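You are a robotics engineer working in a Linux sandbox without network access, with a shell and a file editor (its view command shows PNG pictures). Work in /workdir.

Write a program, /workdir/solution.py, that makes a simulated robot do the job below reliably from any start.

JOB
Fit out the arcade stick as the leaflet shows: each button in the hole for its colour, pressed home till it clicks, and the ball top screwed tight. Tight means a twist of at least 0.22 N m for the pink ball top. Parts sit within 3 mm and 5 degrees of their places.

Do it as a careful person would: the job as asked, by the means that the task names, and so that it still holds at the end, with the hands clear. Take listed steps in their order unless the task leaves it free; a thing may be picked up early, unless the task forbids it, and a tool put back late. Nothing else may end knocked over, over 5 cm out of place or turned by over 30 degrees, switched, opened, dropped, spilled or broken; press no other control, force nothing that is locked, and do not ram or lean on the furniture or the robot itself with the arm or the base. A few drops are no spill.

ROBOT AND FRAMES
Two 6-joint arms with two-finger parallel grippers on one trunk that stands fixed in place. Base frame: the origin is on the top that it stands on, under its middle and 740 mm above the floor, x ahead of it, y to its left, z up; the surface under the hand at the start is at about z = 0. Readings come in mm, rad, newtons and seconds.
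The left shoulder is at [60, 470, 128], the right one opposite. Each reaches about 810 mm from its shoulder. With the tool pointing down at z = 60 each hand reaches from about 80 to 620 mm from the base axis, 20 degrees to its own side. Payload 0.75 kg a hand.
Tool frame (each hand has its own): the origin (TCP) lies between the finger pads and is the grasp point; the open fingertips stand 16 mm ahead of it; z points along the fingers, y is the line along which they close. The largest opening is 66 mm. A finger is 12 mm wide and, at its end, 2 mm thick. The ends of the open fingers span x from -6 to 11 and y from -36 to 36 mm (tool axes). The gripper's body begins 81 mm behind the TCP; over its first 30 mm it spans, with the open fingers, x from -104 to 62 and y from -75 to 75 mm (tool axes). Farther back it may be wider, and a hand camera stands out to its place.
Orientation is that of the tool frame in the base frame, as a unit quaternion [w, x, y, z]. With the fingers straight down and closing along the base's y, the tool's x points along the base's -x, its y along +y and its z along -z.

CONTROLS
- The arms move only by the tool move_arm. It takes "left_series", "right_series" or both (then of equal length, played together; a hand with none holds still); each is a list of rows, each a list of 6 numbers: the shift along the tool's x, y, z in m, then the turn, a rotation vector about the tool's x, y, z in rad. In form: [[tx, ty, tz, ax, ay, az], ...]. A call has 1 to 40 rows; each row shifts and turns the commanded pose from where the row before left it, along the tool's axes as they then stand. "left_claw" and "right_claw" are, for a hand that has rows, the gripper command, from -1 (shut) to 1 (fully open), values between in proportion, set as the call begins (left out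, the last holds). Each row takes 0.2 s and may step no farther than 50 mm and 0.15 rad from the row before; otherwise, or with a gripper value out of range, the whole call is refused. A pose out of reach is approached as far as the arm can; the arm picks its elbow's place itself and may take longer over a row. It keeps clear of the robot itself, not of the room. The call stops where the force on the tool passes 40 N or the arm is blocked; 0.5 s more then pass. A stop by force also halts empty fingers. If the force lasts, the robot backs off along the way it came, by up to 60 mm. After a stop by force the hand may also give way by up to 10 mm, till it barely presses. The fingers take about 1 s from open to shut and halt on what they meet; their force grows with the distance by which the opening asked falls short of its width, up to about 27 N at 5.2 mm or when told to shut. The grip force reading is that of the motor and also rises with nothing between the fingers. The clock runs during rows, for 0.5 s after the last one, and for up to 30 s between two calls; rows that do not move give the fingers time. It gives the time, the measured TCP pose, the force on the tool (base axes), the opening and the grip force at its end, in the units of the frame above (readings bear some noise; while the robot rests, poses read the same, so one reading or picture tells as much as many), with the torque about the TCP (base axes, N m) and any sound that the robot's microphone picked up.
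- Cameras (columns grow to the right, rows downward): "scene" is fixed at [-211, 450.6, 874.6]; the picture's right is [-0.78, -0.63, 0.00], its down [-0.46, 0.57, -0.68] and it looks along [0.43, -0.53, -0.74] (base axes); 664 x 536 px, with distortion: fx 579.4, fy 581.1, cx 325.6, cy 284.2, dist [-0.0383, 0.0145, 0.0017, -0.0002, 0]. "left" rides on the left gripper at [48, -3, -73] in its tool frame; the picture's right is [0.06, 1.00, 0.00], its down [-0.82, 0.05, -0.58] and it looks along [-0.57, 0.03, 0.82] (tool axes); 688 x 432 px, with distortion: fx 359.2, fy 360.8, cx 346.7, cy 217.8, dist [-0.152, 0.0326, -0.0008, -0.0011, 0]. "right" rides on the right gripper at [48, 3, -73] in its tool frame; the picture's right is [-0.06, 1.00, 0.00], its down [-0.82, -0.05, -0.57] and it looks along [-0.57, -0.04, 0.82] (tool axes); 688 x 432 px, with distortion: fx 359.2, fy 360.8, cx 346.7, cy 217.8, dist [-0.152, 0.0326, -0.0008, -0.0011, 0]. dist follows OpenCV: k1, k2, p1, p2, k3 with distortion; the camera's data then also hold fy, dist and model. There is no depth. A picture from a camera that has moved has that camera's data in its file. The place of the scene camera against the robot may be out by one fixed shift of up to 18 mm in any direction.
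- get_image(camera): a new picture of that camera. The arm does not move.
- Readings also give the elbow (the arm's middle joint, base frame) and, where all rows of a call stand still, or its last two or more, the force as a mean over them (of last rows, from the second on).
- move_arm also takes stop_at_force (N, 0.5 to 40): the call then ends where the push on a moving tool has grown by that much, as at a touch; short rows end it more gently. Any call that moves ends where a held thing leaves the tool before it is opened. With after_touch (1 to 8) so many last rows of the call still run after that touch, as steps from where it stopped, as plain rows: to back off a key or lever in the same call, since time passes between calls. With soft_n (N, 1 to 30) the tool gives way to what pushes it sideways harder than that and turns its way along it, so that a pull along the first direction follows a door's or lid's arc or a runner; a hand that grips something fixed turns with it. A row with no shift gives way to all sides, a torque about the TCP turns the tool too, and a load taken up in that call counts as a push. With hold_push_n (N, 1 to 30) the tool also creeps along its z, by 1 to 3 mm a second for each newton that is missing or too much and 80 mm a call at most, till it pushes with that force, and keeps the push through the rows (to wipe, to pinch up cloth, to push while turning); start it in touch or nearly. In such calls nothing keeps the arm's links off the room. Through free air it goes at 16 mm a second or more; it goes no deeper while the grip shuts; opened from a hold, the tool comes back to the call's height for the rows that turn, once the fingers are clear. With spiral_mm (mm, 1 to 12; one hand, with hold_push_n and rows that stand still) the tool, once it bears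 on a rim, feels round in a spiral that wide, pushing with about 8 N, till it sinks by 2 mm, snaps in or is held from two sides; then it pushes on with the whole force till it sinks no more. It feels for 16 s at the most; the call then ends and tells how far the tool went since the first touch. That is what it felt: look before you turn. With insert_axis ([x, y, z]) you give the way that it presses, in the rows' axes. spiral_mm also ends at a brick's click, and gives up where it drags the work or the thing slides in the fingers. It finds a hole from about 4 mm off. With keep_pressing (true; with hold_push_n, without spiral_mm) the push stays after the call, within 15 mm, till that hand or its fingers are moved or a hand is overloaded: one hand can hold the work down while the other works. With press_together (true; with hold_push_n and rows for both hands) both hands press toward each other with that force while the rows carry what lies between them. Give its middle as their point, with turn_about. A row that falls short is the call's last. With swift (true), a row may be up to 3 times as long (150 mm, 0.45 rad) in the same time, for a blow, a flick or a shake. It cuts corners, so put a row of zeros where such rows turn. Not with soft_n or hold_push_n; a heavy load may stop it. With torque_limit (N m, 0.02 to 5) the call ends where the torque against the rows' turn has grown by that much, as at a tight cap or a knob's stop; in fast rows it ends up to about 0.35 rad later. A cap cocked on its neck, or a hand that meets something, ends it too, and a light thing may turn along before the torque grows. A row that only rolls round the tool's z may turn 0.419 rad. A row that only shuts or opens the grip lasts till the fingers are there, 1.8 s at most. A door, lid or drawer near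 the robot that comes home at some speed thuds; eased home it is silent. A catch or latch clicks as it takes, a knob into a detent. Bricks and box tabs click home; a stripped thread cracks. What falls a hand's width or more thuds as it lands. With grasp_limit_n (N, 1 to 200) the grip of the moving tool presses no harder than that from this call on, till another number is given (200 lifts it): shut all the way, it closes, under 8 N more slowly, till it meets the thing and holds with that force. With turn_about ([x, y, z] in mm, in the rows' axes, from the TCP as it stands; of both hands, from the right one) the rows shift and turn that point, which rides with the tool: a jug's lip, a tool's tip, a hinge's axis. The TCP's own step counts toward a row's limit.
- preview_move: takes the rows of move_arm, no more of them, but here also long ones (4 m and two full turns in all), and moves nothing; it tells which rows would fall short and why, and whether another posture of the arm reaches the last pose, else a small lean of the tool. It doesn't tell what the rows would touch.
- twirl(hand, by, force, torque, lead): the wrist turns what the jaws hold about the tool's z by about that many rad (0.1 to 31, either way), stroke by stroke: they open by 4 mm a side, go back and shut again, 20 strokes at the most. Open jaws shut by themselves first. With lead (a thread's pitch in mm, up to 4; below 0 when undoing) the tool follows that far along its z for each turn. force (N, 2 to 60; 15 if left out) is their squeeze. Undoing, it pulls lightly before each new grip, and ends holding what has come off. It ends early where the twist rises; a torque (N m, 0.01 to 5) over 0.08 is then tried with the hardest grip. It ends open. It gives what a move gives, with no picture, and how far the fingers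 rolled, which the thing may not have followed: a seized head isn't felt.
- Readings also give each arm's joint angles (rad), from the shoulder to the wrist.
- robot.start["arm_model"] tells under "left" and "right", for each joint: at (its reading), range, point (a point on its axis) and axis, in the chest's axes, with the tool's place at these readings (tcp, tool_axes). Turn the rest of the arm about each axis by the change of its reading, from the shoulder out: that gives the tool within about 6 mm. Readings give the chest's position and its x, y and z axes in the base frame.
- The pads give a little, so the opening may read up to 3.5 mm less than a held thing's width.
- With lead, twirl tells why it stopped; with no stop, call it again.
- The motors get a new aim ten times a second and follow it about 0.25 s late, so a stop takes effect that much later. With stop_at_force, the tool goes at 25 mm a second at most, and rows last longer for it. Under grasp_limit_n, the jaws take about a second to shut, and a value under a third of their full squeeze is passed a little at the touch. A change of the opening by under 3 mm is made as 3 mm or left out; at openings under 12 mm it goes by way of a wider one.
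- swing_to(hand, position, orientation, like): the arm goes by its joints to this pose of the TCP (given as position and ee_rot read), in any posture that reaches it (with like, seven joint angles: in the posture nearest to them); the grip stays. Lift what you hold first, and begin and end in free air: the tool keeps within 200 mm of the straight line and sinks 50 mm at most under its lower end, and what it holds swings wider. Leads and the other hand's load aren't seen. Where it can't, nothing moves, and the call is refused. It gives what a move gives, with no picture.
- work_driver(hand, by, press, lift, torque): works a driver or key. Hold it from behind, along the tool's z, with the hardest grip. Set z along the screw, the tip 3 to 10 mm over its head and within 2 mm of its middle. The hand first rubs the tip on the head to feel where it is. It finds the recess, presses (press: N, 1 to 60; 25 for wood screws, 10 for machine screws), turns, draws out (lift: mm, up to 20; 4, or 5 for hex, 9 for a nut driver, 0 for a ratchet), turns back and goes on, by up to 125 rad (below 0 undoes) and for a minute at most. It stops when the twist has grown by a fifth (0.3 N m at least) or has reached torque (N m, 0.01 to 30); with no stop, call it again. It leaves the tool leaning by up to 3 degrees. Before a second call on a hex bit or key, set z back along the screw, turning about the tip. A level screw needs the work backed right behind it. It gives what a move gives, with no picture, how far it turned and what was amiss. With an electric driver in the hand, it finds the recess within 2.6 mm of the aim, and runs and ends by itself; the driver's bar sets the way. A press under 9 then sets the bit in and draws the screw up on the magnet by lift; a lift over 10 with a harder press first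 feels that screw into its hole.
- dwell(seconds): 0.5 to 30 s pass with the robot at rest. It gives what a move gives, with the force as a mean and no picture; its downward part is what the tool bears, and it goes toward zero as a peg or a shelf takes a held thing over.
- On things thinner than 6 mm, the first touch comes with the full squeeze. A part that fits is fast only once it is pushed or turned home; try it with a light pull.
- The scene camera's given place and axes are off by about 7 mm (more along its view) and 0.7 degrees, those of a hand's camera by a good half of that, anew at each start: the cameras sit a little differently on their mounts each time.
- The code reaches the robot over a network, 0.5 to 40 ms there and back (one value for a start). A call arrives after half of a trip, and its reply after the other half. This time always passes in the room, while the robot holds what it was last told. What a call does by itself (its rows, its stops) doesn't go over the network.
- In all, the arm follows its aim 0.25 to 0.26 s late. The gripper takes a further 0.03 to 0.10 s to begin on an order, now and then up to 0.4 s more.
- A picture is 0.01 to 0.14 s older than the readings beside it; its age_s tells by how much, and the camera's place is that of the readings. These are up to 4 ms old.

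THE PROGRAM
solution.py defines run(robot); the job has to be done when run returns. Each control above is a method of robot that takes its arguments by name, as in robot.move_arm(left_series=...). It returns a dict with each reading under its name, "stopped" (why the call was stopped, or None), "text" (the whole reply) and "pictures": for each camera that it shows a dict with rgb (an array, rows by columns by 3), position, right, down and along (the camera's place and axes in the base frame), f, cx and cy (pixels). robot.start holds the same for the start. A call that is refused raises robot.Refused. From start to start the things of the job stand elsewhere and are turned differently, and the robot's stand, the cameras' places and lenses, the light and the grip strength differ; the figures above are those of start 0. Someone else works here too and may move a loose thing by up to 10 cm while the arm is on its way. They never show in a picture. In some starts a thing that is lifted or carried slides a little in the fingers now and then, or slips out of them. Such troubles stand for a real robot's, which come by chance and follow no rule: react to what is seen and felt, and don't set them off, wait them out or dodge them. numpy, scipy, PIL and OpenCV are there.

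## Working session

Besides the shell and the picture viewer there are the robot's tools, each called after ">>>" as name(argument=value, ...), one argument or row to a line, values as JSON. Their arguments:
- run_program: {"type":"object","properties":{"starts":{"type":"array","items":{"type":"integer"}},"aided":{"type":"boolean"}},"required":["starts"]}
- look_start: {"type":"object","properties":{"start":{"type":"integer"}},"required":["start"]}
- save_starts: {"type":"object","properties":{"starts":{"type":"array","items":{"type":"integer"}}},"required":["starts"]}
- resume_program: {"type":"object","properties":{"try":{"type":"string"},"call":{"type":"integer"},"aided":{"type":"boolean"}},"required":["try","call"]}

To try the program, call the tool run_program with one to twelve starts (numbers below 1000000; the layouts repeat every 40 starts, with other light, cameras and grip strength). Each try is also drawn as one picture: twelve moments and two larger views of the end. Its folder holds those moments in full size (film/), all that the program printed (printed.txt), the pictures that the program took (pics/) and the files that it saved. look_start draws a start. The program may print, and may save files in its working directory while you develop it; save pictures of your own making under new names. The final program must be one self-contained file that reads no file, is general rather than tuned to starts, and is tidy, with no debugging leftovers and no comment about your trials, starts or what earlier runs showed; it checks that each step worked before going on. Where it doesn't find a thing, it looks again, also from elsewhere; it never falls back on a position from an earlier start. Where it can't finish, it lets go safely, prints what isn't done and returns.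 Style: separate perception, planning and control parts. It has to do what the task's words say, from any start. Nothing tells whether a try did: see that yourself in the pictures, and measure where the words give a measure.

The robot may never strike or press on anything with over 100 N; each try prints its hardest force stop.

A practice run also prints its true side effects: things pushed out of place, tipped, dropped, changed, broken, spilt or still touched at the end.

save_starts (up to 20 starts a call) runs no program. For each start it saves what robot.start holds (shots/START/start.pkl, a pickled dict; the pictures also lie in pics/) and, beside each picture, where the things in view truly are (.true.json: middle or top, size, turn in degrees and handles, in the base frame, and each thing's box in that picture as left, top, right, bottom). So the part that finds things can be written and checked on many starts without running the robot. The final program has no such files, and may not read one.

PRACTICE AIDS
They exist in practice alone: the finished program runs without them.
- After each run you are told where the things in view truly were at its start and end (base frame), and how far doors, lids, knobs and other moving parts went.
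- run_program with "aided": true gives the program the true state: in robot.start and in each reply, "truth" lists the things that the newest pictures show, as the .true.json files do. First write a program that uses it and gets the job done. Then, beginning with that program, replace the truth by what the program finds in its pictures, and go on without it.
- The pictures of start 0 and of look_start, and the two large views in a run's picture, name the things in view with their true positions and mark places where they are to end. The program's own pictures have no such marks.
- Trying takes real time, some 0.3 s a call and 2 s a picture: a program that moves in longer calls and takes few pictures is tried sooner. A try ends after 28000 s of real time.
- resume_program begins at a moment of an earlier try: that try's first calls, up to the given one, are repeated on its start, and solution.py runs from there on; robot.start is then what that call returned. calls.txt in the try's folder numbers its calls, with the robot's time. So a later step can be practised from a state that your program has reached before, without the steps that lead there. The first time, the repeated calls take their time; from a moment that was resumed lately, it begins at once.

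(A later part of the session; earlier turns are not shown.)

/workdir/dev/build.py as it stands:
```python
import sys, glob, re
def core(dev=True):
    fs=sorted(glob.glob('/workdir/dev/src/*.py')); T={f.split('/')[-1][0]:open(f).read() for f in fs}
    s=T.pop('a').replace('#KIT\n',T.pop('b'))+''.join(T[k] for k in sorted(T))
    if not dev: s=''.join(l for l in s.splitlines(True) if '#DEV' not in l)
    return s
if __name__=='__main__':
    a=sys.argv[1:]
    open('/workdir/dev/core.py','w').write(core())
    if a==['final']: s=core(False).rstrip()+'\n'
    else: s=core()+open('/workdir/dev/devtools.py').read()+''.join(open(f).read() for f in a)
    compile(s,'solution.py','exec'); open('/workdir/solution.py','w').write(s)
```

>>> run_program(
  starts=[254,255,256,257,258,259,260,261,262,263,264,265],
)

```text
start 254: the program ran to its end; ended at 849 s after 426 calls; force stops 0; side effects: none; picture: runs/049_start254/film.png
truly, at the start (base frame, mm): arcade stick case middle [239.0, -107.0, 44.0], turned 98.0 degrees; shaft sleeve middle [336.0, 134.0, 17.0], turned -88.0 degrees; dust washer middle [334.0, 209.0, 17.0], turned -88.0 degrees; red arcade button middle [300.0, -405.0, 18.0], turned -90.0 degrees; yellow arcade button middle [225.0, -330.0, 18.0], turned -90.0 degrees; green arcade button middle [375.0, -405.0, 18.0], turned -90.0 degrees; blue arcade button middle [225.0, -480.0, 18.0], turned -90.0 degrees; yellow arcade button middle [300.0, -480.0, 18.0], turned -90.0 degrees; blue arcade button middle [375.0, -330.0, 18.0], turned -90.0 degrees; red arcade button middle [225.0, -405.0, 18.0], turned -90.0 degrees; green arcade button middle [300.0, -330.0, 18.0], turned -90.0 degrees; small white button middle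 [234.0, 206.0, 18.0], turned -88.0 degrees; small orange button middle [236.0, 131.0, 18.0], turned -88.0 degrees; small white button middle [232.0, 281.0, 18.0], turned -88.0 degrees; pink ball top middle [332.0, 284.0, 20.0], turned -88.0 degrees; purple t-shirt middle [592.0, 388.0, 44.0], its own corners (two of the hem, then the upper outer ends) [[498.0, 380.0, 3.0], [602.0, 406.0, 2.0], [511.0, 259.0, 12.0], [523.0, 447.0, 1.0]], the middle of its top edge [702.0, 356.0, 5.0], 12% lying open
truly, at the end (base frame, mm): arcade stick case middle [237.0, -108.0, 44.0], turned 97.0 degrees; shaft sleeve middle [255.0, -192.0, 66.0], turned -106.0 degrees; dust washer middle [256.0, -192.0, 55.0], turned -155.0 degrees; red arcade button middle [243.0, -120.0, 48.0], turned -41.0 degrees; yellow arcade button middle [225.0, -85.0, 48.0], turned -61.0 degrees; green arcade button middle [221.0, -48.0, 48.0], turned -34.0 degrees; blue arcade button middle [265.0, -80.0, 48.0], turned -22.0 degrees; yellow arcade button middle [282.0, -115.0, 48.0], turned -30.0 degrees; blue arcade button middle [224.0, -10.0, 48.0], turned -45.0 degrees; red arcade button middle [261.0, -43.0, 48.0], turned -49.0 degrees; green arcade button middle [263.0, -6.0, 48.0], turned -56.0 degrees; small white button middle [169.0, -91.0, 48.0], turned -114.0 degrees; small orange button middle [164.0, -55.0, 48.0], turned -107.0 degrees; small white button middle [160.0, -18.0, 48.0], turned -119.0 degrees; pink ball top middle [255.0, -192.0, 95.0], turned 159.0 degrees; white button tray middle [315.0, -410.0, 6.0], turned -90.0 degrees
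Done: all buttons have clicked home and the ball top is tight.

start 255: the program ran to its end; ended at 826 s after 440 calls; force stops 0; side effects: none; picture: runs/049_start255/film.png
truly, at the start (base frame, mm): arcade stick case middle [279.0, -71.0, 44.0], turned -90.0 degrees; shaft sleeve middle [339.0, 181.0, 17.0], turned -90.0 degrees; dust washer middle [339.0, 256.0, 17.0], turned -90.0 degrees; red arcade button middle [278.0, -379.0, 18.0], turned 103.0 degrees; yellow arcade button middle [225.0, -280.0, 18.0], turned -90.0 degrees; green arcade button middle [375.0, -355.0, 18.0], turned -90.0 degrees; blue arcade button middle [225.0, -430.0, 18.0], turned -90.0 degrees; yellow arcade button middle [300.0, -430.0, 18.0], turned -90.0 degrees; blue arcade button middle [375.0, -280.0, 18.0], turned -90.0 degrees; red arcade button middle [225.0, -355.0, 18.0], turned -90.0 degrees; green arcade button middle [300.0, -280.0, 18.0], turned -90.0 degrees; small white button middle [239.0, 256.0, 18.0], turned -90.0 degrees; small orange button middle [239.0, 181.0, 18.0], turned -90.0 degrees; small white button middle [239.0, 331.0, 18.0], turned -90.0 degrees; pink ball top middle [339.0, 331.0, 20.0], turned -90.0 degrees; white button tray middle [315.0, -360.0, 6.0], turned -90.0 degrees
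truly, at the end (base frame, mm): arcade stick case middle [279.0, -70.0, 44.0], turned -89.0 degrees; shaft sleeve middle [270.0, 15.0, 66.0], turned -122.0 degrees; dust washer middle [269.0, 15.0, 55.0], turned -119.0 degrees; red arcade button middle [248.0, -133.0, 48.0], turned 140.0 degrees; yellow arcade button middle [235.0, -59.0, 48.0], turned -73.0 degrees; green arcade button middle [288.0, -132.0, 48.0], turned -54.0 degrees; blue arcade button middle [248.0, -96.0, 48.0], turned -38.0 degrees; yellow arcade button middle [288.0, -95.0, 48.0], turned -12.0 degrees; blue arcade button middle [282.0, -169.0, 48.0], turned -70.0 degrees; red arcade button middle [275.0, -58.0, 48.0], turned -49.0 degrees; green arcade button middle [242.0, -170.0, 48.0], turned -67.0 degrees; small white button middle [346.0, -168.0, 48.0], turned -114.0 degrees; small orange button middle [345.0, -131.0, 48.0], turned -99.0 degrees; small white button middle [345.0, -94.0, 48.0], turned -122.0 degrees; pink ball top middle [270.0, 15.0, 95.0], turned 173.0 degrees; white button tray middle [315.0, -360.0, 6.0], turned -90.0 degrees
Done: all buttons have clicked home and the ball top is tight.

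start 256: the program ran to its end; ended at 790 s after 414 calls; force stops 0; side effects: none; picture: runs/049_start256/film.png
truly, at the start (base frame, mm): arcade stick case middle [271.0, -62.0, 44.0], turned -93.0 degrees; shaft sleeve middle [334.0, 184.0, 17.0], turned -84.0 degrees; dust washer middle [326.0, 258.0, 17.0], turned -84.0 degrees; red arcade button middle [300.0, -380.0, 18.0], turned -90.0 degrees; yellow arcade button middle [225.0, -305.0, 18.0], turned -90.0 degrees; green arcade button middle [375.0, -381.0, 18.0], turned -90.0 degrees; blue arcade button middle [225.0, -455.0, 18.0], turned -90.0 degrees; yellow arcade button middle [300.0, -455.0, 18.0], turned -90.0 degrees; blue arcade button middle [375.0, -306.0, 18.0], turned -90.0 degrees; red arcade button middle [225.0, -380.0, 18.0], turned -90.0 degrees; green arcade button middle [300.0, -305.0, 18.0], turned -90.0 degrees; small white button middle [226.0, 248.0, 18.0], turned -84.0 degrees; small orange button middle [234.0, 174.0, 18.0], turned -84.0 degrees; small white button middle [219.0, 323.0, 18.0], turned -84.0 degrees; pink ball top middle [318.0, 333.0, 20.0], turned -84.0 degrees; white button tray middle [315.0, -385.0, 6.0], turned -90.0 degrees
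truly, at the end (base frame, mm): arcade stick case middle [269.0, -60.0, 44.0], turned -92.0 degrees; shaft sleeve middle [264.0, 25.0, 66.0], turned -115.0 degrees; dust washer middle [264.0, 25.0, 55.0], turned -110.0 degrees; red arcade button middle [236.0, -121.0, 48.0], turned -45.0 degrees; yellow arcade button middle [226.0, -46.0, 48.0], turned -64.0 degrees; green arcade button middle [276.0, -122.0, 48.0], turned -43.0 degrees; blue arcade button middle [237.0, -84.0, 48.0], turned -31.0 degrees; yellow arcade button middle [277.0, -85.0, 48.0], turned -33.0 degrees; blue arcade button middle [268.0, -159.0, 48.0], turned -61.0 degrees; red arcade button middle [266.0, -48.0, 48.0], turned -54.0 degrees; green arcade button middle [228.0, -157.0, 48.0], turned -61.0 degrees; small white button middle [332.0, -161.0, 48.0], turned -103.0 degrees; small orange button middle [333.0, -124.0, 48.0], turned -95.0 degrees; small white button middle [334.0, -87.0, 48.0], turned -157.0 degrees; pink ball top middle [264.0, 25.0, 95.0], turned -163.0 degrees; white button tray middle [315.0, -385.0, 6.0], turned -90.0 degrees
Trouble: the small white button is not where it was
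Done: all buttons have clicked home and the ball top is tight.

start 257: the program ran to its end; ended at 925 s after 456 calls; force stops 0; side effects: none; picture: runs/049_start257/film.png
truly, at the start (base frame, mm): arcade stick case middle [259.0, -149.0, 44.0], turned -89.0 degrees; shaft sleeve middle [325.0, 78.0, 17.0], turned -94.0 degrees; dust washer middle [330.0, 153.0, 17.0], turned -94.0 degrees; red arcade button middle [300.0, -455.0, 18.0], turned -90.0 degrees; yellow arcade button middle [225.0, -380.0, 18.0], turned -90.0 degrees; green arcade button middle [375.0, -455.0, 18.0], turned -90.0 degrees; blue arcade button middle [225.0, -530.0, 18.0], turned -90.0 degrees; yellow arcade button middle [300.0, -530.0, 18.0], turned -90.0 degrees; blue arcade button middle [375.0, -380.0, 18.0], turned -90.0 degrees; red arcade button middle [225.0, -455.0, 18.0], turned -90.0 degrees; green arcade button middle [300.0, -380.0, 18.0], turned -90.0 degrees; small white button middle [230.0, 160.0, 18.0], turned -94.0 degrees; small orange button middle [225.0, 86.0, 18.0], turned -94.0 degrees; small white button middle [236.0, 235.0, 18.0], turned -94.0 degrees; pink ball top middle [336.0, 228.0, 20.0], turned -94.0 degrees; white button tray middle [315.0, -460.0, 6.0], turned -90.0 degrees
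truly, at the end (base frame, mm): arcade stick case middle [259.0, -149.0, 44.0], turned -88.0 degrees; shaft sleeve middle [249.0, -65.0, 66.0], turned -117.0 degrees; dust washer middle [249.0, -65.0, 55.0], turned -115.0 degrees; red arcade button middle [229.0, -212.0, 48.0], turned -34.0 degrees; yellow arcade button middle [214.0, -139.0, 48.0], turned -56.0 degrees; green arcade button middle [223.0, -249.0, 48.0], turned -46.0 degrees; blue arcade button middle [263.0, -248.0, 48.0], turned -20.0 degrees; yellow arcade button middle [268.0, -174.0, 48.0], turned -22.0 degrees; blue arcade button middle [228.0, -175.0, 48.0], turned -40.0 degrees; red arcade button middle [254.0, -138.0, 48.0], turned -35.0 degrees; green arcade button middle [269.0, -211.0, 48.0], turned -59.0 degrees; small white button middle [325.0, -173.0, 48.0], turned -123.0 degrees; small orange button middle [326.0, -210.0, 48.0], turned -123.0 degrees; small white button middle [327.0, -247.0, 48.0], turned -150.0 degrees; pink ball top middle [248.0, -65.0, 95.0], turned -170.0 degrees; white button tray middle [315.0, -460.0, 6.0], turned -90.0 degrees
Trouble: the small white button is not where it was
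Trouble: the small white button is not where it was
Done: all buttons have clicked home and the ball top is tight.

start 258: the program ran to its end; ended at 790 s after 422 calls; force stops 0; side effects: none; picture: runs/049_start258/film.png
truly, at the start (base frame, mm): arcade stick case middle [283.0, -58.0, 44.0], turned -93.0 degrees; shaft sleeve middle [350.0, 170.0, 17.0], turned -92.0 degrees; dust washer middle [352.0, 245.0, 17.0], turned -92.0 degrees; red arcade button middle [311.0, -379.0, 18.0], turned 100.0 degrees; yellow arcade button middle [225.0, -280.0, 18.0], turned -90.0 degrees; green arcade button middle [375.0, -355.0, 18.0], turned -90.0 degrees; blue arcade button middle [225.0, -430.0, 18.0], turned -90.0 degrees; yellow arcade button middle [300.0, -430.0, 18.0], turned -90.0 degrees; blue arcade button middle [375.0, -280.0, 18.0], turned -90.0 degrees; red arcade button middle [225.0, -355.0, 18.0], turned -90.0 degrees; green arcade button middle [300.0, -280.0, 18.0], turned -90.0 degrees; small white button middle [252.0, 248.0, 18.0], turned -92.0 degrees; small orange button middle [250.0, 173.0, 18.0], turned -92.0 degrees; small white button middle [254.0, 323.0, 18.0], turned -92.0 degrees; pink ball top middle [354.0, 320.0, 20.0], turned -92.0 degrees; white button tray middle [315.0, -360.0, 6.0], turned -90.0 degrees
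truly, at the end (base frame, mm): arcade stick case middle [283.0, -57.0, 44.0], turned -93.0 degrees; shaft sleeve middle [279.0, 28.0, 66.0], turned -118.0 degrees; dust washer middle [279.0, 29.0, 55.0], turned -119.0 degrees; red arcade button middle [279.0, -45.0, 48.0], turned 128.0 degrees; yellow arcade button middle [290.0, -83.0, 48.0], turned -79.0 degrees; green arcade button middle [239.0, -154.0, 48.0], turned -48.0 degrees; blue arcade button middle [279.0, -156.0, 48.0], turned -48.0 degrees; yellow arcade button middle [239.0, -43.0, 48.0], turned -35.0 degrees; blue arcade button middle [250.0, -80.0, 48.0], turned -60.0 degrees; red arcade button middle [248.0, -117.0, 48.0], turned -61.0 degrees; green arcade button middle [288.0, -120.0, 48.0], turned -68.0 degrees; small white button middle [343.0, -160.0, 48.0], turned -113.0 degrees; small orange button middle [345.0, -123.0, 48.0], turned -98.0 degrees; small white button middle [347.0, -86.0, 48.0], turned -118.0 degrees; pink ball top middle [279.0, 28.0, 95.0], turned -168.0 degrees; white button tray middle [315.0, -360.0, 6.0], turned -90.0 degrees
Done: all buttons have clicked home and the ball top is tight.

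start 259: the program ran to its end; ended at 872 s after 459 calls; force stops 0; side effects: none; picture: runs/049_start259/film.png
truly, at the start (base frame, mm): arcade stick case middle [289.0, -154.0, 44.0], turned -86.0 degrees; shaft sleeve middle [334.0, 83.0, 17.0], turned -87.0 degrees; dust washer middle [330.0, 158.0, 17.0], turned -87.0 degrees; red arcade button middle [317.0, -438.0, 18.0], turned 48.0 degrees; yellow arcade button middle [225.0, -380.0, 18.0], turned -90.0 degrees; green arcade button middle [375.0, -455.0, 18.0], turned -90.0 degrees; blue arcade button middle [225.0, -530.0, 18.0], turned -90.0 degrees; yellow arcade button middle [300.0, -530.0, 18.0], turned -90.0 degrees; blue arcade button middle [375.0, -380.0, 18.0], turned -90.0 degrees; red arcade button middle [225.0, -455.0, 18.0], turned -90.0 degrees; green arcade button middle [300.0, -380.0, 18.0], turned -90.0 degrees; small white button middle [230.0, 152.0, 18.0], turned -87.0 degrees; small orange button middle [234.0, 77.0, 18.0], turned -87.0 degrees; small white button middle [226.0, 227.0, 18.0], turned -87.0 degrees; pink ball top middle [326.0, 233.0, 20.0], turned -87.0 degrees; white button tray middle [315.0, -460.0, 6.0], turned -90.0 degrees
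truly, at the end (base frame, mm): arcade stick case middle [289.0, -154.0, 44.0], turned -86.0 degrees; shaft sleeve middle [274.0, -70.0, 66.0], turned -112.0 degrees; dust washer middle [274.0, -69.0, 55.0], turned -105.0 degrees; red arcade button middle [284.0, -142.0, 48.0], turned 97.0 degrees; yellow arcade button middle [300.0, -178.0, 48.0], turned -75.0 degrees; green arcade button middle [303.0, -215.0, 48.0], turned -60.0 degrees; blue arcade button middle [298.0, -253.0, 48.0], turned -24.0 degrees; yellow arcade button middle [244.0, -145.0, 48.0], turned -17.0 degrees; blue arcade button middle [260.0, -181.0, 48.0], turned -50.0 degrees; red arcade button middle [263.0, -218.0, 48.0], turned -51.0 degrees; green arcade button middle [258.0, -256.0, 48.0], turned -62.0 degrees; small white button middle [357.0, -174.0, 48.0], turned -142.0 degrees; small orange button middle [359.0, -211.0, 48.0], turned -118.0 degrees; small white button middle [362.0, -248.0, 48.0], turned -132.0 degrees; pink ball top middle [275.0, -70.0, 95.0], turned -154.0 degrees; white button tray middle [315.0, -460.0, 6.0], turned -90.0 degrees
Done: all buttons have clicked home and the ball top is tight.

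start 260: the program ran to its end; ended at 876 s after 431 calls; force stops 0; side effects: none; picture: runs/049_start260/film.png
truly, at the start (base frame, mm): arcade stick case middle [265.0, -133.0, 44.0], turned -172.0 degrees; shaft sleeve middle [328.0, 86.0, 17.0], turned -91.0 degrees; dust washer middle [329.0, 161.0, 17.0], turned -91.0 degrees; red arcade button middle [292.0, -472.0, 18.0], turned -88.0 degrees; yellow arcade button middle [214.0, -399.0, 18.0], turned -88.0 degrees; green arcade button middle [367.0, -469.0, 18.0], turned -88.0 degrees; blue arcade button middle [219.0, -549.0, 18.0], turned -88.0 degrees; yellow arcade button middle [294.0, -547.0, 18.0], turned -88.0 degrees; blue arcade button middle [364.0, -394.0, 18.0], turned -88.0 degrees; red arcade button middle [217.0, -474.0, 18.0], turned -88.0 degrees; green arcade button middle [289.0, -397.0, 18.0], turned -88.0 degrees; small white button middle [229.0, 162.0, 18.0], turned -91.0 degrees; small orange button middle [228.0, 87.0, 18.0], turned -91.0 degrees; small white button middle [230.0, 237.0, 18.0], turned -91.0 degrees; pink ball top middle [330.0, 236.0, 20.0], turned -91.0 degrees; purple t-shirt middle [592.0, 338.0, 44.0], its own corners (two of the hem, then the upper outer ends) [[498.0, 330.0, 3.0], [602.0, 356.0, 2.0], [511.0, 209.0, 12.0], [523.0, 397.0, 1.0]], the middle of its top edge [702.0, 306.0, 5.0], 12% lying open
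truly, at the end (base frame, mm): arcade stick case middle [265.0, -134.0, 44.0], turned -172.0 degrees; shaft sleeve middle [348.0, -114.0, 66.0], turned -116.0 degrees; dust washer middle [348.0, -114.0, 55.0], turned -107.0 degrees; red arcade button middle [276.0, -128.0, 48.0], turned -24.0 degrees; yellow arcade button middle [241.0, -146.0, 48.0], turned -51.0 degrees; green arcade button middle [162.0, -110.0, 48.0], turned -13.0 degrees; blue arcade button middle [167.0, -149.0, 48.0], turned 16.0 degrees; yellow arcade button middle [271.0, -89.0, 48.0], turned -10.0 degrees; blue arcade button middle [236.0, -107.0, 48.0], turned -37.0 degrees; red arcade button middle [199.0, -112.0, 48.0], turned -9.0 degrees; green arcade button middle [205.0, -151.0, 48.0], turned -37.0 degrees; small white button middle [249.0, -203.0, 48.0], turned -50.0 degrees; small orange button middle [212.0, -208.0, 48.0], turned -113.0 degrees; small white button middle [175.0, -213.0, 48.0], turned -126.0 degrees; pink ball top middle [348.0, -115.0, 95.0], turned -168.0 degrees; white button tray middle [307.0, -476.0, 6.0], turned -88.0 degrees
Trouble: the small white button is not where it was
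Done: all buttons have clicked home and the ball top is tight.

start 261: the program ran to its end; ended at 914 s after 476 calls; force stops 0; side effects: none; picture: runs/049_start261/film.png
truly, at the start (base frame, mm): arcade stick case middle [293.0, -67.0, 44.0], turned -166.0 degrees; shaft sleeve middle [333.0, 166.0, 17.0], turned -88.0 degrees; dust washer middle [330.0, 241.0, 17.0], turned -88.0 degrees; red arcade button middle [300.0, -355.0, 18.0], turned -90.0 degrees; yellow arcade button middle [225.0, -280.0, 18.0], turned -90.0 degrees; green arcade button middle [375.0, -355.0, 18.0], turned -90.0 degrees; blue arcade button middle [225.0, -430.0, 18.0], turned -90.0 degrees; yellow arcade button middle [300.0, -430.0, 18.0], turned -90.0 degrees; blue arcade button middle [375.0, -280.0, 18.0], turned -90.0 degrees; red arcade button middle [225.0, -355.0, 18.0], turned -90.0 degrees; green arcade button middle [300.0, -280.0, 18.0], turned -90.0 degrees; small white button middle [231.0, 237.0, 18.0], turned -88.0 degrees; small orange button middle [233.0, 162.0, 18.0], turned -88.0 degrees; small white button middle [228.0, 312.0, 18.0], turned -88.0 degrees; pink ball top middle [328.0, 316.0, 20.0], turned -88.0 degrees; purple t-shirt middle [592.0, 438.0, 44.0], its own corners (two of the hem, then the upper outer ends) [[498.0, 430.0, 3.0], [602.0, 456.0, 2.0], [511.0, 309.0, 12.0], [523.0, 497.0, 1.0]], the middle of its top edge [702.0, 406.0, 5.0], 12% lying open
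truly, at the end (base frame, mm): arcade stick case middle [292.0, -70.0, 44.0], turned -168.0 degrees; shaft sleeve middle [374.0, -44.0, 66.0], turned -110.0 degrees; dust washer middle [373.0, -45.0, 55.0], turned -109.0 degrees; red arcade button middle [225.0, -53.0, 48.0], turned -47.0 degrees; yellow arcade button middle [270.0, -84.0, 48.0], turned -84.0 degrees; green arcade button middle [234.0, -92.0, 48.0], turned -45.0 degrees; blue arcade button middle [261.0, -45.0, 48.0], turned -40.0 degrees; yellow arcade button middle [295.0, -24.0, 48.0], turned -41.0 degrees; blue arcade button middle [196.0, -93.0, 48.0], turned -53.0 degrees; red arcade button middle [303.0, -63.0, 48.0], turned -65.0 degrees; green arcade button middle [187.0, -54.0, 48.0], turned -55.0 degrees; small white button middle [209.0, -155.0, 48.0], turned -91.0 degrees; small orange button middle [246.0, -147.0, 48.0], turned -87.0 degrees; small white button middle [282.0, -140.0, 48.0], turned -111.0 degrees; pink ball top middle [374.0, -44.0, 95.0], turned -161.0 degrees; white button tray middle [315.0, -360.0, 6.0], turned -90.0 degrees
Done: all buttons have clicked home and the ball top is tight.

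start 262: the program ran to its end; ended at 824 s after 420 calls; force stops 0; side effects: none; picture: runs/049_start262/film.png
truly, at the start (base frame, mm): arcade stick case middle [231.0, -72.0, 44.0], turned 167.0 degrees; shaft sleeve middle [322.0, 155.0, 17.0], turned -89.0 degrees; dust washer middle [321.0, 230.0, 17.0], turned -89.0 degrees; red arcade button middle [278.0, -341.0, 18.0], turned -164.0 degrees; yellow arcade button middle [225.0, -280.0, 18.0], turned -90.0 degrees; green arcade button middle [375.0, -355.0, 18.0], turned -90.0 degrees; blue arcade button middle [225.0, -430.0, 18.0], turned -90.0 degrees; yellow arcade button middle [300.0, -430.0, 18.0], turned -90.0 degrees; blue arcade button middle [375.0, -280.0, 18.0], turned -90.0 degrees; red arcade button middle [225.0, -355.0, 18.0], turned -90.0 degrees; green arcade button middle [300.0, -280.0, 18.0], turned -90.0 degrees; small white button middle [221.0, 229.0, 18.0], turned -89.0 degrees; small orange button middle [222.0, 154.0, 18.0], turned -89.0 degrees; small white button middle [219.0, 304.0, 18.0], turned -89.0 degrees; pink ball top middle [319.0, 305.0, 20.0], turned -89.0 degrees; purple t-shirt middle [592.0, 438.0, 44.0], its own corners (two of the hem, then the upper outer ends) [[498.0, 430.0, 3.0], [602.0, 456.0, 2.0], [511.0, 309.0, 12.0], [523.0, 497.0, 1.0]], the middle of its top edge [702.0, 406.0, 5.0], 12% lying open
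truly, at the end (base frame, mm): arcade stick case middle [232.0, -73.0, 44.0], turned 167.0 degrees; shaft sleeve middle [316.0, -85.0, 66.0], turned -68.0 degrees; dust washer middle [317.0, -86.0, 55.0], turned -113.0 degrees; red arcade button middle [179.0, -28.0, 48.0], turned -117.0 degrees; yellow arcade button middle [206.0, -76.0, 48.0], turned -73.0 degrees; green arcade button middle [170.0, -67.0, 48.0], turned -34.0 degrees; blue arcade button middle [215.0, -37.0, 48.0], turned -31.0 degrees; yellow arcade button middle [254.0, -33.0, 48.0], turned -35.0 degrees; blue arcade button middle [135.0, -52.0, 48.0], turned -45.0 degrees; red arcade button middle [245.0, -72.0, 48.0], turned -59.0 degrees; green arcade button middle [144.0, -13.0, 48.0], turned -45.0 degrees; small white button middle [192.0, -131.0, 48.0], turned -115.0 degrees; small orange button middle [156.0, -123.0, 48.0], turned -113.0 degrees; small white button middle [120.0, -114.0, 48.0], turned -126.0 degrees; pink ball top middle [317.0, -85.0, 95.0], turned -169.0 degrees; white button tray middle [315.0, -360.0, 6.0], turned -90.0 degrees
Done: all buttons have clicked home and the ball top is tight.

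start 263: the program ran to its end; ended at 812 s after 425 calls; force stops 0; side effects: none; picture: runs/049_start263/film.png
truly, at the start (base frame, mm): arcade stick case middle [280.0, -60.0, 44.0], turned -90.0 degrees; shaft sleeve middle [311.0, 188.0, 17.0], turned -102.0 degrees; dust washer middle [327.0, 261.0, 17.0], turned -102.0 degrees; red arcade button middle [306.0, -365.0, 18.0], turned 146.0 degrees; yellow arcade button middle [213.0, -304.0, 18.0], turned -88.0 degrees; green arcade button middle [365.0, -375.0, 18.0], turned -88.0 degrees; blue arcade button middle [218.0, -454.0, 18.0], turned -88.0 degrees; yellow arcade button middle [292.0, -452.0, 18.0], turned -88.0 degrees; blue arcade button middle [363.0, -300.0, 18.0], turned -88.0 degrees; red arcade button middle [215.0, -379.0, 18.0], turned -88.0 degrees; green arcade button middle [288.0, -302.0, 18.0], turned -88.0 degrees; small white button middle [230.0, 282.0, 18.0], turned -102.0 degrees; small orange button middle [214.0, 209.0, 18.0], turned -102.0 degrees; small white button middle [246.0, 355.0, 18.0], turned -102.0 degrees; pink ball top middle [343.0, 334.0, 20.0], turned -102.0 degrees; purple t-shirt middle [592.0, 438.0, 44.0], its own corners (two of the hem, then the upper outer ends) [[498.0, 430.0, 3.0], [602.0, 456.0, 2.0], [511.0, 309.0, 12.0], [523.0, 497.0, 1.0]], the middle of its top edge [702.0, 406.0, 5.0], 12% lying open
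truly, at the end (base frame, mm): arcade stick case middle [278.0, -57.0, 44.0], turned -89.0 degrees; shaft sleeve middle [269.0, 28.0, 66.0], turned -132.0 degrees; dust washer middle [270.0, 28.0, 55.0], turned -131.0 degrees; red arcade button middle [274.0, -45.0, 48.0], turned -170.0 degrees; yellow arcade button middle [234.0, -46.0, 48.0], turned -65.0 degrees; green arcade button middle [242.0, -156.0, 48.0], turned -41.0 degrees; blue arcade button middle [282.0, -156.0, 48.0], turned -33.0 degrees; yellow arcade button middle [287.0, -82.0, 48.0], turned -31.0 degrees; blue arcade button middle [247.0, -82.0, 48.0], turned -54.0 degrees; red arcade button middle [248.0, -119.0, 48.0], turned -56.0 degrees; green arcade button middle [288.0, -119.0, 48.0], turned -66.0 degrees; small white button middle [346.0, -155.0, 48.0], turned -126.0 degrees; small orange button middle [345.0, -118.0, 48.0], turned -117.0 degrees; small white button middle [344.0, -81.0, 48.0], turned -134.0 degrees; pink ball top middle [269.0, 28.0, 95.0], turned -179.0 degrees; white button tray middle [305.0, -382.0, 6.0], turned -88.0 degrees
Done: all buttons have clicked home and the ball top is tight.

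start 264: the program ran to its end; ended at 794 s after 414 calls; force stops 0; side effects: none; picture: runs/049_start264/film.png
truly, at the start (base frame, mm): arcade stick case middle [255.0, -67.0, 44.0], turned 1.0 degrees; shaft sleeve middle [346.0, 168.0, 17.0], turned -83.0 degrees; dust washer middle [336.0, 243.0, 17.0], turned -83.0 degrees; red arcade button middle [294.0, -355.0, 18.0], turned -88.0 degrees; yellow arcade button middle [217.0, -282.0, 18.0], turned -88.0 degrees; green arcade button middle [369.0, -352.0, 18.0], turned -88.0 degrees; blue arcade button middle [222.0, -432.0, 18.0], turned -88.0 degrees; yellow arcade button middle [297.0, -430.0, 18.0], turned -88.0 degrees; blue arcade button middle [367.0, -277.0, 18.0], turned -88.0 degrees; red arcade button middle [219.0, -357.0, 18.0], turned -88.0 degrees; green arcade button middle [292.0, -280.0, 18.0], turned -88.0 degrees; small white button middle [237.0, 230.0, 18.0], turned -83.0 degrees; small orange button middle [246.0, 156.0, 18.0], turned -83.0 degrees; small white button middle [228.0, 305.0, 18.0], turned -83.0 degrees; pink ball top middle [327.0, 317.0, 20.0], turned -83.0 degrees; white button tray middle [309.0, -359.0, 6.0], turned -88.0 degrees
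truly, at the end (base frame, mm): arcade stick case middle [253.0, -69.0, 44.0], turned 2.0 degrees; shaft sleeve middle [168.0, -80.0, 66.0], turned -100.0 degrees; dust washer middle [168.0, -80.0, 55.0], turned -99.0 degrees; red arcade button middle [316.0, -98.0, 48.0], turned -59.0 degrees; yellow arcade button middle [243.0, -114.0, 48.0], turned -77.0 degrees; green arcade button middle [315.0, -58.0, 48.0], turned -48.0 degrees; blue arcade button middle [279.0, -99.0, 48.0], turned -41.0 degrees; yellow arcade button middle [278.0, -59.0, 48.0], turned -35.0 degrees; blue arcade button middle [352.0, -63.0, 48.0], turned -69.0 degrees; red arcade button middle [241.0, -74.0, 48.0], turned -57.0 degrees; green arcade button middle [354.0, -103.0, 48.0], turned -70.0 degrees; small white button middle [349.0, 1.0, 48.0], turned -90.0 degrees; small orange button middle [312.0, -1.0, 48.0], turned -97.0 degrees; small white button middle [275.0, -2.0, 48.0], turned -95.0 degrees; pink ball top middle [169.0, -81.0, 95.0], turned -179.0 degrees; white button tray middle [309.0, -359.0, 6.0], turned -88.0 degrees
Done: all buttons have clicked home and the ball top is tight.

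start 265: the program ran to its end; ended at 826 s after 434 calls; force stops 0; side effects: none; picture: runs/049_start265/film.png
truly, at the start (base frame, mm): arcade stick case middle [290.0, -80.0, 44.0], turned -175.0 degrees; shaft sleeve middle [344.0, 160.0, 17.0], turned -80.0 degrees; dust washer middle [331.0, 234.0, 17.0], turned -80.0 degrees; red arcade button middle [300.0, -355.0, 18.0], turned -90.0 degrees; yellow arcade button middle [225.0, -280.0, 18.0], turned -90.0 degrees; green arcade button middle [375.0, -355.0, 18.0], turned -90.0 degrees; blue arcade button middle [225.0, -430.0, 18.0], turned -90.0 degrees; yellow arcade button middle [300.0, -430.0, 18.0], turned -90.0 degrees; blue arcade button middle [375.0, -280.0, 18.0], turned -90.0 degrees; red arcade button middle [225.0, -355.0, 18.0], turned -90.0 degrees; green arcade button middle [300.0, -280.0, 18.0], turned -90.0 degrees; small white button middle [233.0, 216.0, 18.0], turned -80.0 degrees; small orange button middle [246.0, 142.0, 18.0], turned -80.0 degrees; small white button middle [219.0, 290.0, 18.0], turned -80.0 degrees; pink ball top middle [318.0, 308.0, 20.0], turned -80.0 degrees; purple t-shirt middle [592.0, 438.0, 44.0], its own corners (two of the hem, then the upper outer ends) [[498.0, 430.0, 3.0], [602.0, 456.0, 2.0], [511.0, 309.0, 12.0], [523.0, 497.0, 1.0]], the middle of its top edge [702.0, 406.0, 5.0], 12% lying open
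truly, at the end (base frame, mm): arcade stick case middle [290.0, -81.0, 44.0], turned -176.0 degrees; shaft sleeve middle [374.0, -67.0, 66.0], turned -99.0 degrees; dust washer middle [375.0, -68.0, 55.0], turned -97.0 degrees; red arcade button middle [302.0, -76.0, 48.0], turned -58.0 degrees; yellow arcade button middle [299.0, -36.0, 48.0], turned -78.0 degrees; green arcade button middle [188.0, -50.0, 48.0], turned -34.0 degrees; blue arcade button middle [191.0, -90.0, 48.0], turned -31.0 degrees; yellow arcade button middle [266.0, -92.0, 48.0], turned -39.0 degrees; blue arcade button middle [263.0, -52.0, 48.0], turned -59.0 degrees; red arcade button middle [226.0, -55.0, 48.0], turned -56.0 degrees; green arcade button middle [229.0, -95.0, 48.0], turned -59.0 degrees; small white button middle [270.0, -149.0, 48.0], turned -113.0 degrees; small orange button middle [233.0, -152.0, 48.0], turned -93.0 degrees; small white button middle [196.0, -154.0, 48.0], turned -103.0 degrees; pink ball top middle [374.0, -67.0, 95.0], turned -146.0 degrees; white button tray middle [315.0, -360.0, 6.0], turned -90.0 degrees
Done: all buttons have clicked home and the ball top is tight.
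```

```bash
cd /workdir && grep -B4 -A6 ^Trouble runs/049_start257/log.txt | cut -c1-260 | head -60; echo ------; grep -B4 -A6 ^Trouble runs/049_start256/log.txt | cut -c1-260 | head -30; echo -----; grep -B4 -A6 ^Trouble runs/049_start260/log.txt | cut -c1-260 | head -30
```

```text
[85 194s]    << heard: snap
[85 194s] press 12 [-1.41 -1.87 -0.51] [ 1.7  1.4 17.2] 1
[86 196s] ROUTE small white button 2 right 0.0 None
[88 202s] toppled? []
Trouble: the small white button is not where it was
[88 202s] ROUTE small white button 2 right 0.0 None
[90 222s] toppled? []
Trouble: the small white button is not where it was
[92 238s] survey right [ 300. -400.  210.] [green button [ 291.8 -382.8    5.6] q0.92, red button [ 292.2 -457.9    3.2] q0.91, blue button [ 367.5 -383.2    3.9] q0.88, yellow button [ 291.2 -533.7    1. ] q0.84, green button [ 366.7 -458.2    3.5] q0.83, sma
[94 243s] survey right [ 400. -400.  210.] [blue button [ 368.2 -382.6    4.4] q0.94, green button [ 367.8 -458.     3.6] q0.84]
[96 247s] survey right [ 300. -530.  210.] [yellow button [ 291.3 -532.3    2.4] q0.88, red button [ 292.9 -456.4    2.5] q0.88, green button [ 293.4 -381.3    3.5] q0.87, green button [ 367.3 -458.     4. ] q0.77]
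[98 251s] survey right [ 400. -530.  210.] [green button [ 368.1 -456.8    2.1] q0.89, blue button [ 368.8 -381.9    3.1] q0.83]
[100 255s] survey right [ 170. -400.  210.] [blue button [ 366.7 -384.1    3.7] q0.98, green button [ 366.5 -459.1    3. ] q0.94, green button [ 291.3 -383.4    4.7] q0.90, yellow button [ 217.3 -382.6    4.6] q0.88, red button [ 291.2 -458.3    3.7] q0.86, re
[102 260s] survey right [ 170. -530.  210.] [green button [ 367.5 -457.8    3.8] q0.98, red button [ 217.6 -456.1    3.8] q0.92, red button [ 292.4 -457.2    4.1] q0.87, blue button [ 217.5 -531.3    3. ] q0.87]
------
[18 54s] survey left [330.  352.5 210. ] [dust washer [329.4 259.6  17.2] q1.00, ball top [322.1 333.9   6. ] q1.00, shaft sleeve [337.  183.5   1.6] q0.82]
[20 58s] survey left [190.  352.5 210. ] [small orange button [237.  174.    5.2] q1.00, dust washer [328.9 258.3  17.8] q1.00, ball top [322.5 332.7   5.4] q1.00, small white button [222.6 322.9   7.3] q0.80]
[20 58s] ROUTE small white button 0 left 20.0 None
[22 65s] toppled? []
Trouble: the small white button is not where it was
[24 80s] survey left [170. 260. 210.] [shaft sleeve [340.6 181.2   0.7] q1.00, dust washer [329.1 257.2  18.5] q1.00, ball top [324.6 332.5   3.8] q0.99, small orange button [237.5 173.1   5.7] q0.94, small white button [277.  243.5   7.5] q0.90, small white b
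[24 80s] ROUTE small white button 0 left 20.0 None
[26 86s] hover small white button [277.4 242.5   6. ] q0.97 moved [ 0.42 -1.   -1.46]
[27 89s] down [-0.9  -1.34 -0.71]
[28 91s] again [-0.4  -0.3   0.51]
[29 92s] gripped 25.9
-----
[18 53s] survey left [330.  352.5 210. ] [dust washer [334.3 156.7  17.2] q1.00, ball top [335.9 231.5   5. ] q1.00, shaft sleeve [320.9 248.6   2. ] q0.85]
[20 57s] survey left [190.  352.5 210. ] [small white button [233.2 161.    6.5] q0.96]
[20 57s] ROUTE small white button 0 left 0.0 [146.28 -75.26  54.  ]
[22 65s] toppled? []
Trouble: the small white button is not where it was
[24 85s] survey left [170.  70. 210.] [dust washer [330.9 157.9  16.6] q1.00, shaft sleeve [331.9  83.7   0.7] q0.98, small orange button [229.2  85.6   6.1] q0.91, small white button [191.3 197.6   6.6] q0.90]
[24 85s] ROUTE small white button 0 left 0.0 [146.28 -75.26  54.  ]
[26 94s] hover small white button [193.7 199.4   5.6] q0.87 moved [ 2.43  1.88 -0.98]
[27 98s] down [ 0.21 -0.7  -0.73]
[28 99s] gripped 25.9
[31 106s] carried in hand [ 2.01  0.06 31.52] [ 0.4  -0.21] q 0.86 gap 25.9
```

```bash
cd /workdir && python3 dev/build.py final && python3 dev/lint.py && grep -n "DEV\|note(\|truth\|open(" solution.py; wc -l solution.py; cp solution.py dev/final_050.py; diff dev/final_046.py solution.py
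```

```text
2347 lines; long: []
unused ['run']
unknown set()
2346 solution.py
965a966
> FEW_MARKS = 44  # fewer points of the panel than these may not tell whether the case has moved
1066c1067
<         """Refine the case's place. False if it is not about where it was."""
---
>         """Refine the case's place. False if enough of it should be in view, and it is not about where it was."""
1072c1073
<         return False
---
>         return case_edges(view.picture, self.seated, hidden, self._to_camera(view) @ self.case, 2).sought < FEW_MARKS
1461c1462
<         A ball top that would not come to stand goes into the nest.
---
>         A ball top that might not come to stand goes into the nest.
1465c1466
<         if held.kind is BALL_TOP and (place is None or place[2] > STEADY_TILT):
---
>         if held.kind is BALL_TOP and (place is None or place[2] > STEADY_TILT or not held.sure):
1907a1909
>             self.blocked.append(arm.tool[:3, :3])
```

```bash
cd /workdir && grep -n "white" runs/049_start257/log.txt | cut -c1-700 | head -30; ls runs/049_start257 | head -20
```

```text
4:[10 25s] survey right [ 330.  -352.5  210. ] [blue button [ 366.8 -387.5    2.5] q0.90, green button [ 291.4 -385.     6. ] q0.88, red button [ 289.5 -461.4    2.2] q0.82, yellow button [ 288.  -537.     1.5] q0.78, small white button [ 345.2 -454.1    4.1] q0.66]
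5:[12 30s] survey right [ 190.  -352.5  210. ] [blue button [ 366.3 -387.8    3.6] q0.95, green button [ 365.7 -463.3    2.3] q0.93, yellow button [ 216.6 -385.1    4.4] q0.91, green button [ 290.7 -386.2    4.7] q0.91, red button [ 214.9 -460.3    3. ] q0.89, blue button [ 213.4 -535.8    2.4] q0.84, red button [ 289.5 -461.3    4.4] q0.81, small white button [ 267.4 -383.5    1.8] q0.75]
10:[22 59s] survey left [190.  352.5 210. ] [small white button [227.8 163.4   6.4] q0.92]
11:[22 59s] ROUTE small white button 0 left 0.0 [185.36 -60.62  54.  ]
12:[24 67s] hover small white button [285.2 194.3   5.9] q0.95 moved [57.4  30.9  -0.54]
13:[26 73s] hover small white button [285.3 194.7   5.4] q0.88 moved [ 0.07  0.34 -0.52]
17:[33 88s] set down small white button [188.  -60.5  55.4] q1.00 55.33067906816531 [ 1.17 -0.01  1.36]
18:[35 90s] ROUTE small white button 0 right 0.0 None
19:[38 100s] hover small white button [188.6 -60.9  54.4] q0.84 moved [ 0.55 -0.34  0.4 ]
27:[54 128s] fitted small white button q 0.86 colour 1.00 (array([ 0.08, -0.12,  1.38]), np.float64(0.0))
45:[86 196s] ROUTE small white button 2 right 0.0 None
47:Trouble: the small white button is not where it was
48:[88 202s] ROUTE small white button 2 right 0.0 None
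50:Trouble: the small white button is not where it was
51:[92 238s] survey right [ 300. -400.  210.] [green button [ 291.8 -382.8    5.6] q0.92, red button [ 292.2 -457.9    3.2] q0.91, blue button [ 367.5 -383.2    3.9] q0.88, yellow button [ 291.2 -533.7    1. ] q0.84, green button [ 366.7 -458.2    3.5] q0.83, small white button [ 343.9 -453.3    6. ] q0.73]
62:[115 291s] survey left [300.  70. 210.] [shaft sleeve [322.3  76.5   1.7] q1.00, dust washer [328.4 150.8  17.3] q1.00, ball top [334.9 225.8   5.1] q1.00, small white button [235.6 232.7   8.2] q0.90]
63:[115 291s] ROUTE small white button 2 left 0.0 [188.4  -61.35  54.  ]
64:[117 297s] hover small white button [235.7 233.7   6.5] q0.87 moved [ 0.17  1.02 -1.72]
69:[124 312s] set down small white button [188.  -62.6  55.5] q1.00 55.3796335881153 [-0.4  -0.89  1.48]
70:[126 314s] ROUTE small white button 2 right 0.0 None
71:[129 324s] hover small white button [188.4 -62.4  54.5] q0.88 moved [0.43 0.07 0.54]
78:[145 351s] fitted small white button q 0.89 colour 1.00 (array([ 0.26, -0.32,  1.66]), np.float64(0.0))
calls.txt
film
film.png
log.pkl
log.txt
pics
printed.txt
solution.py
```

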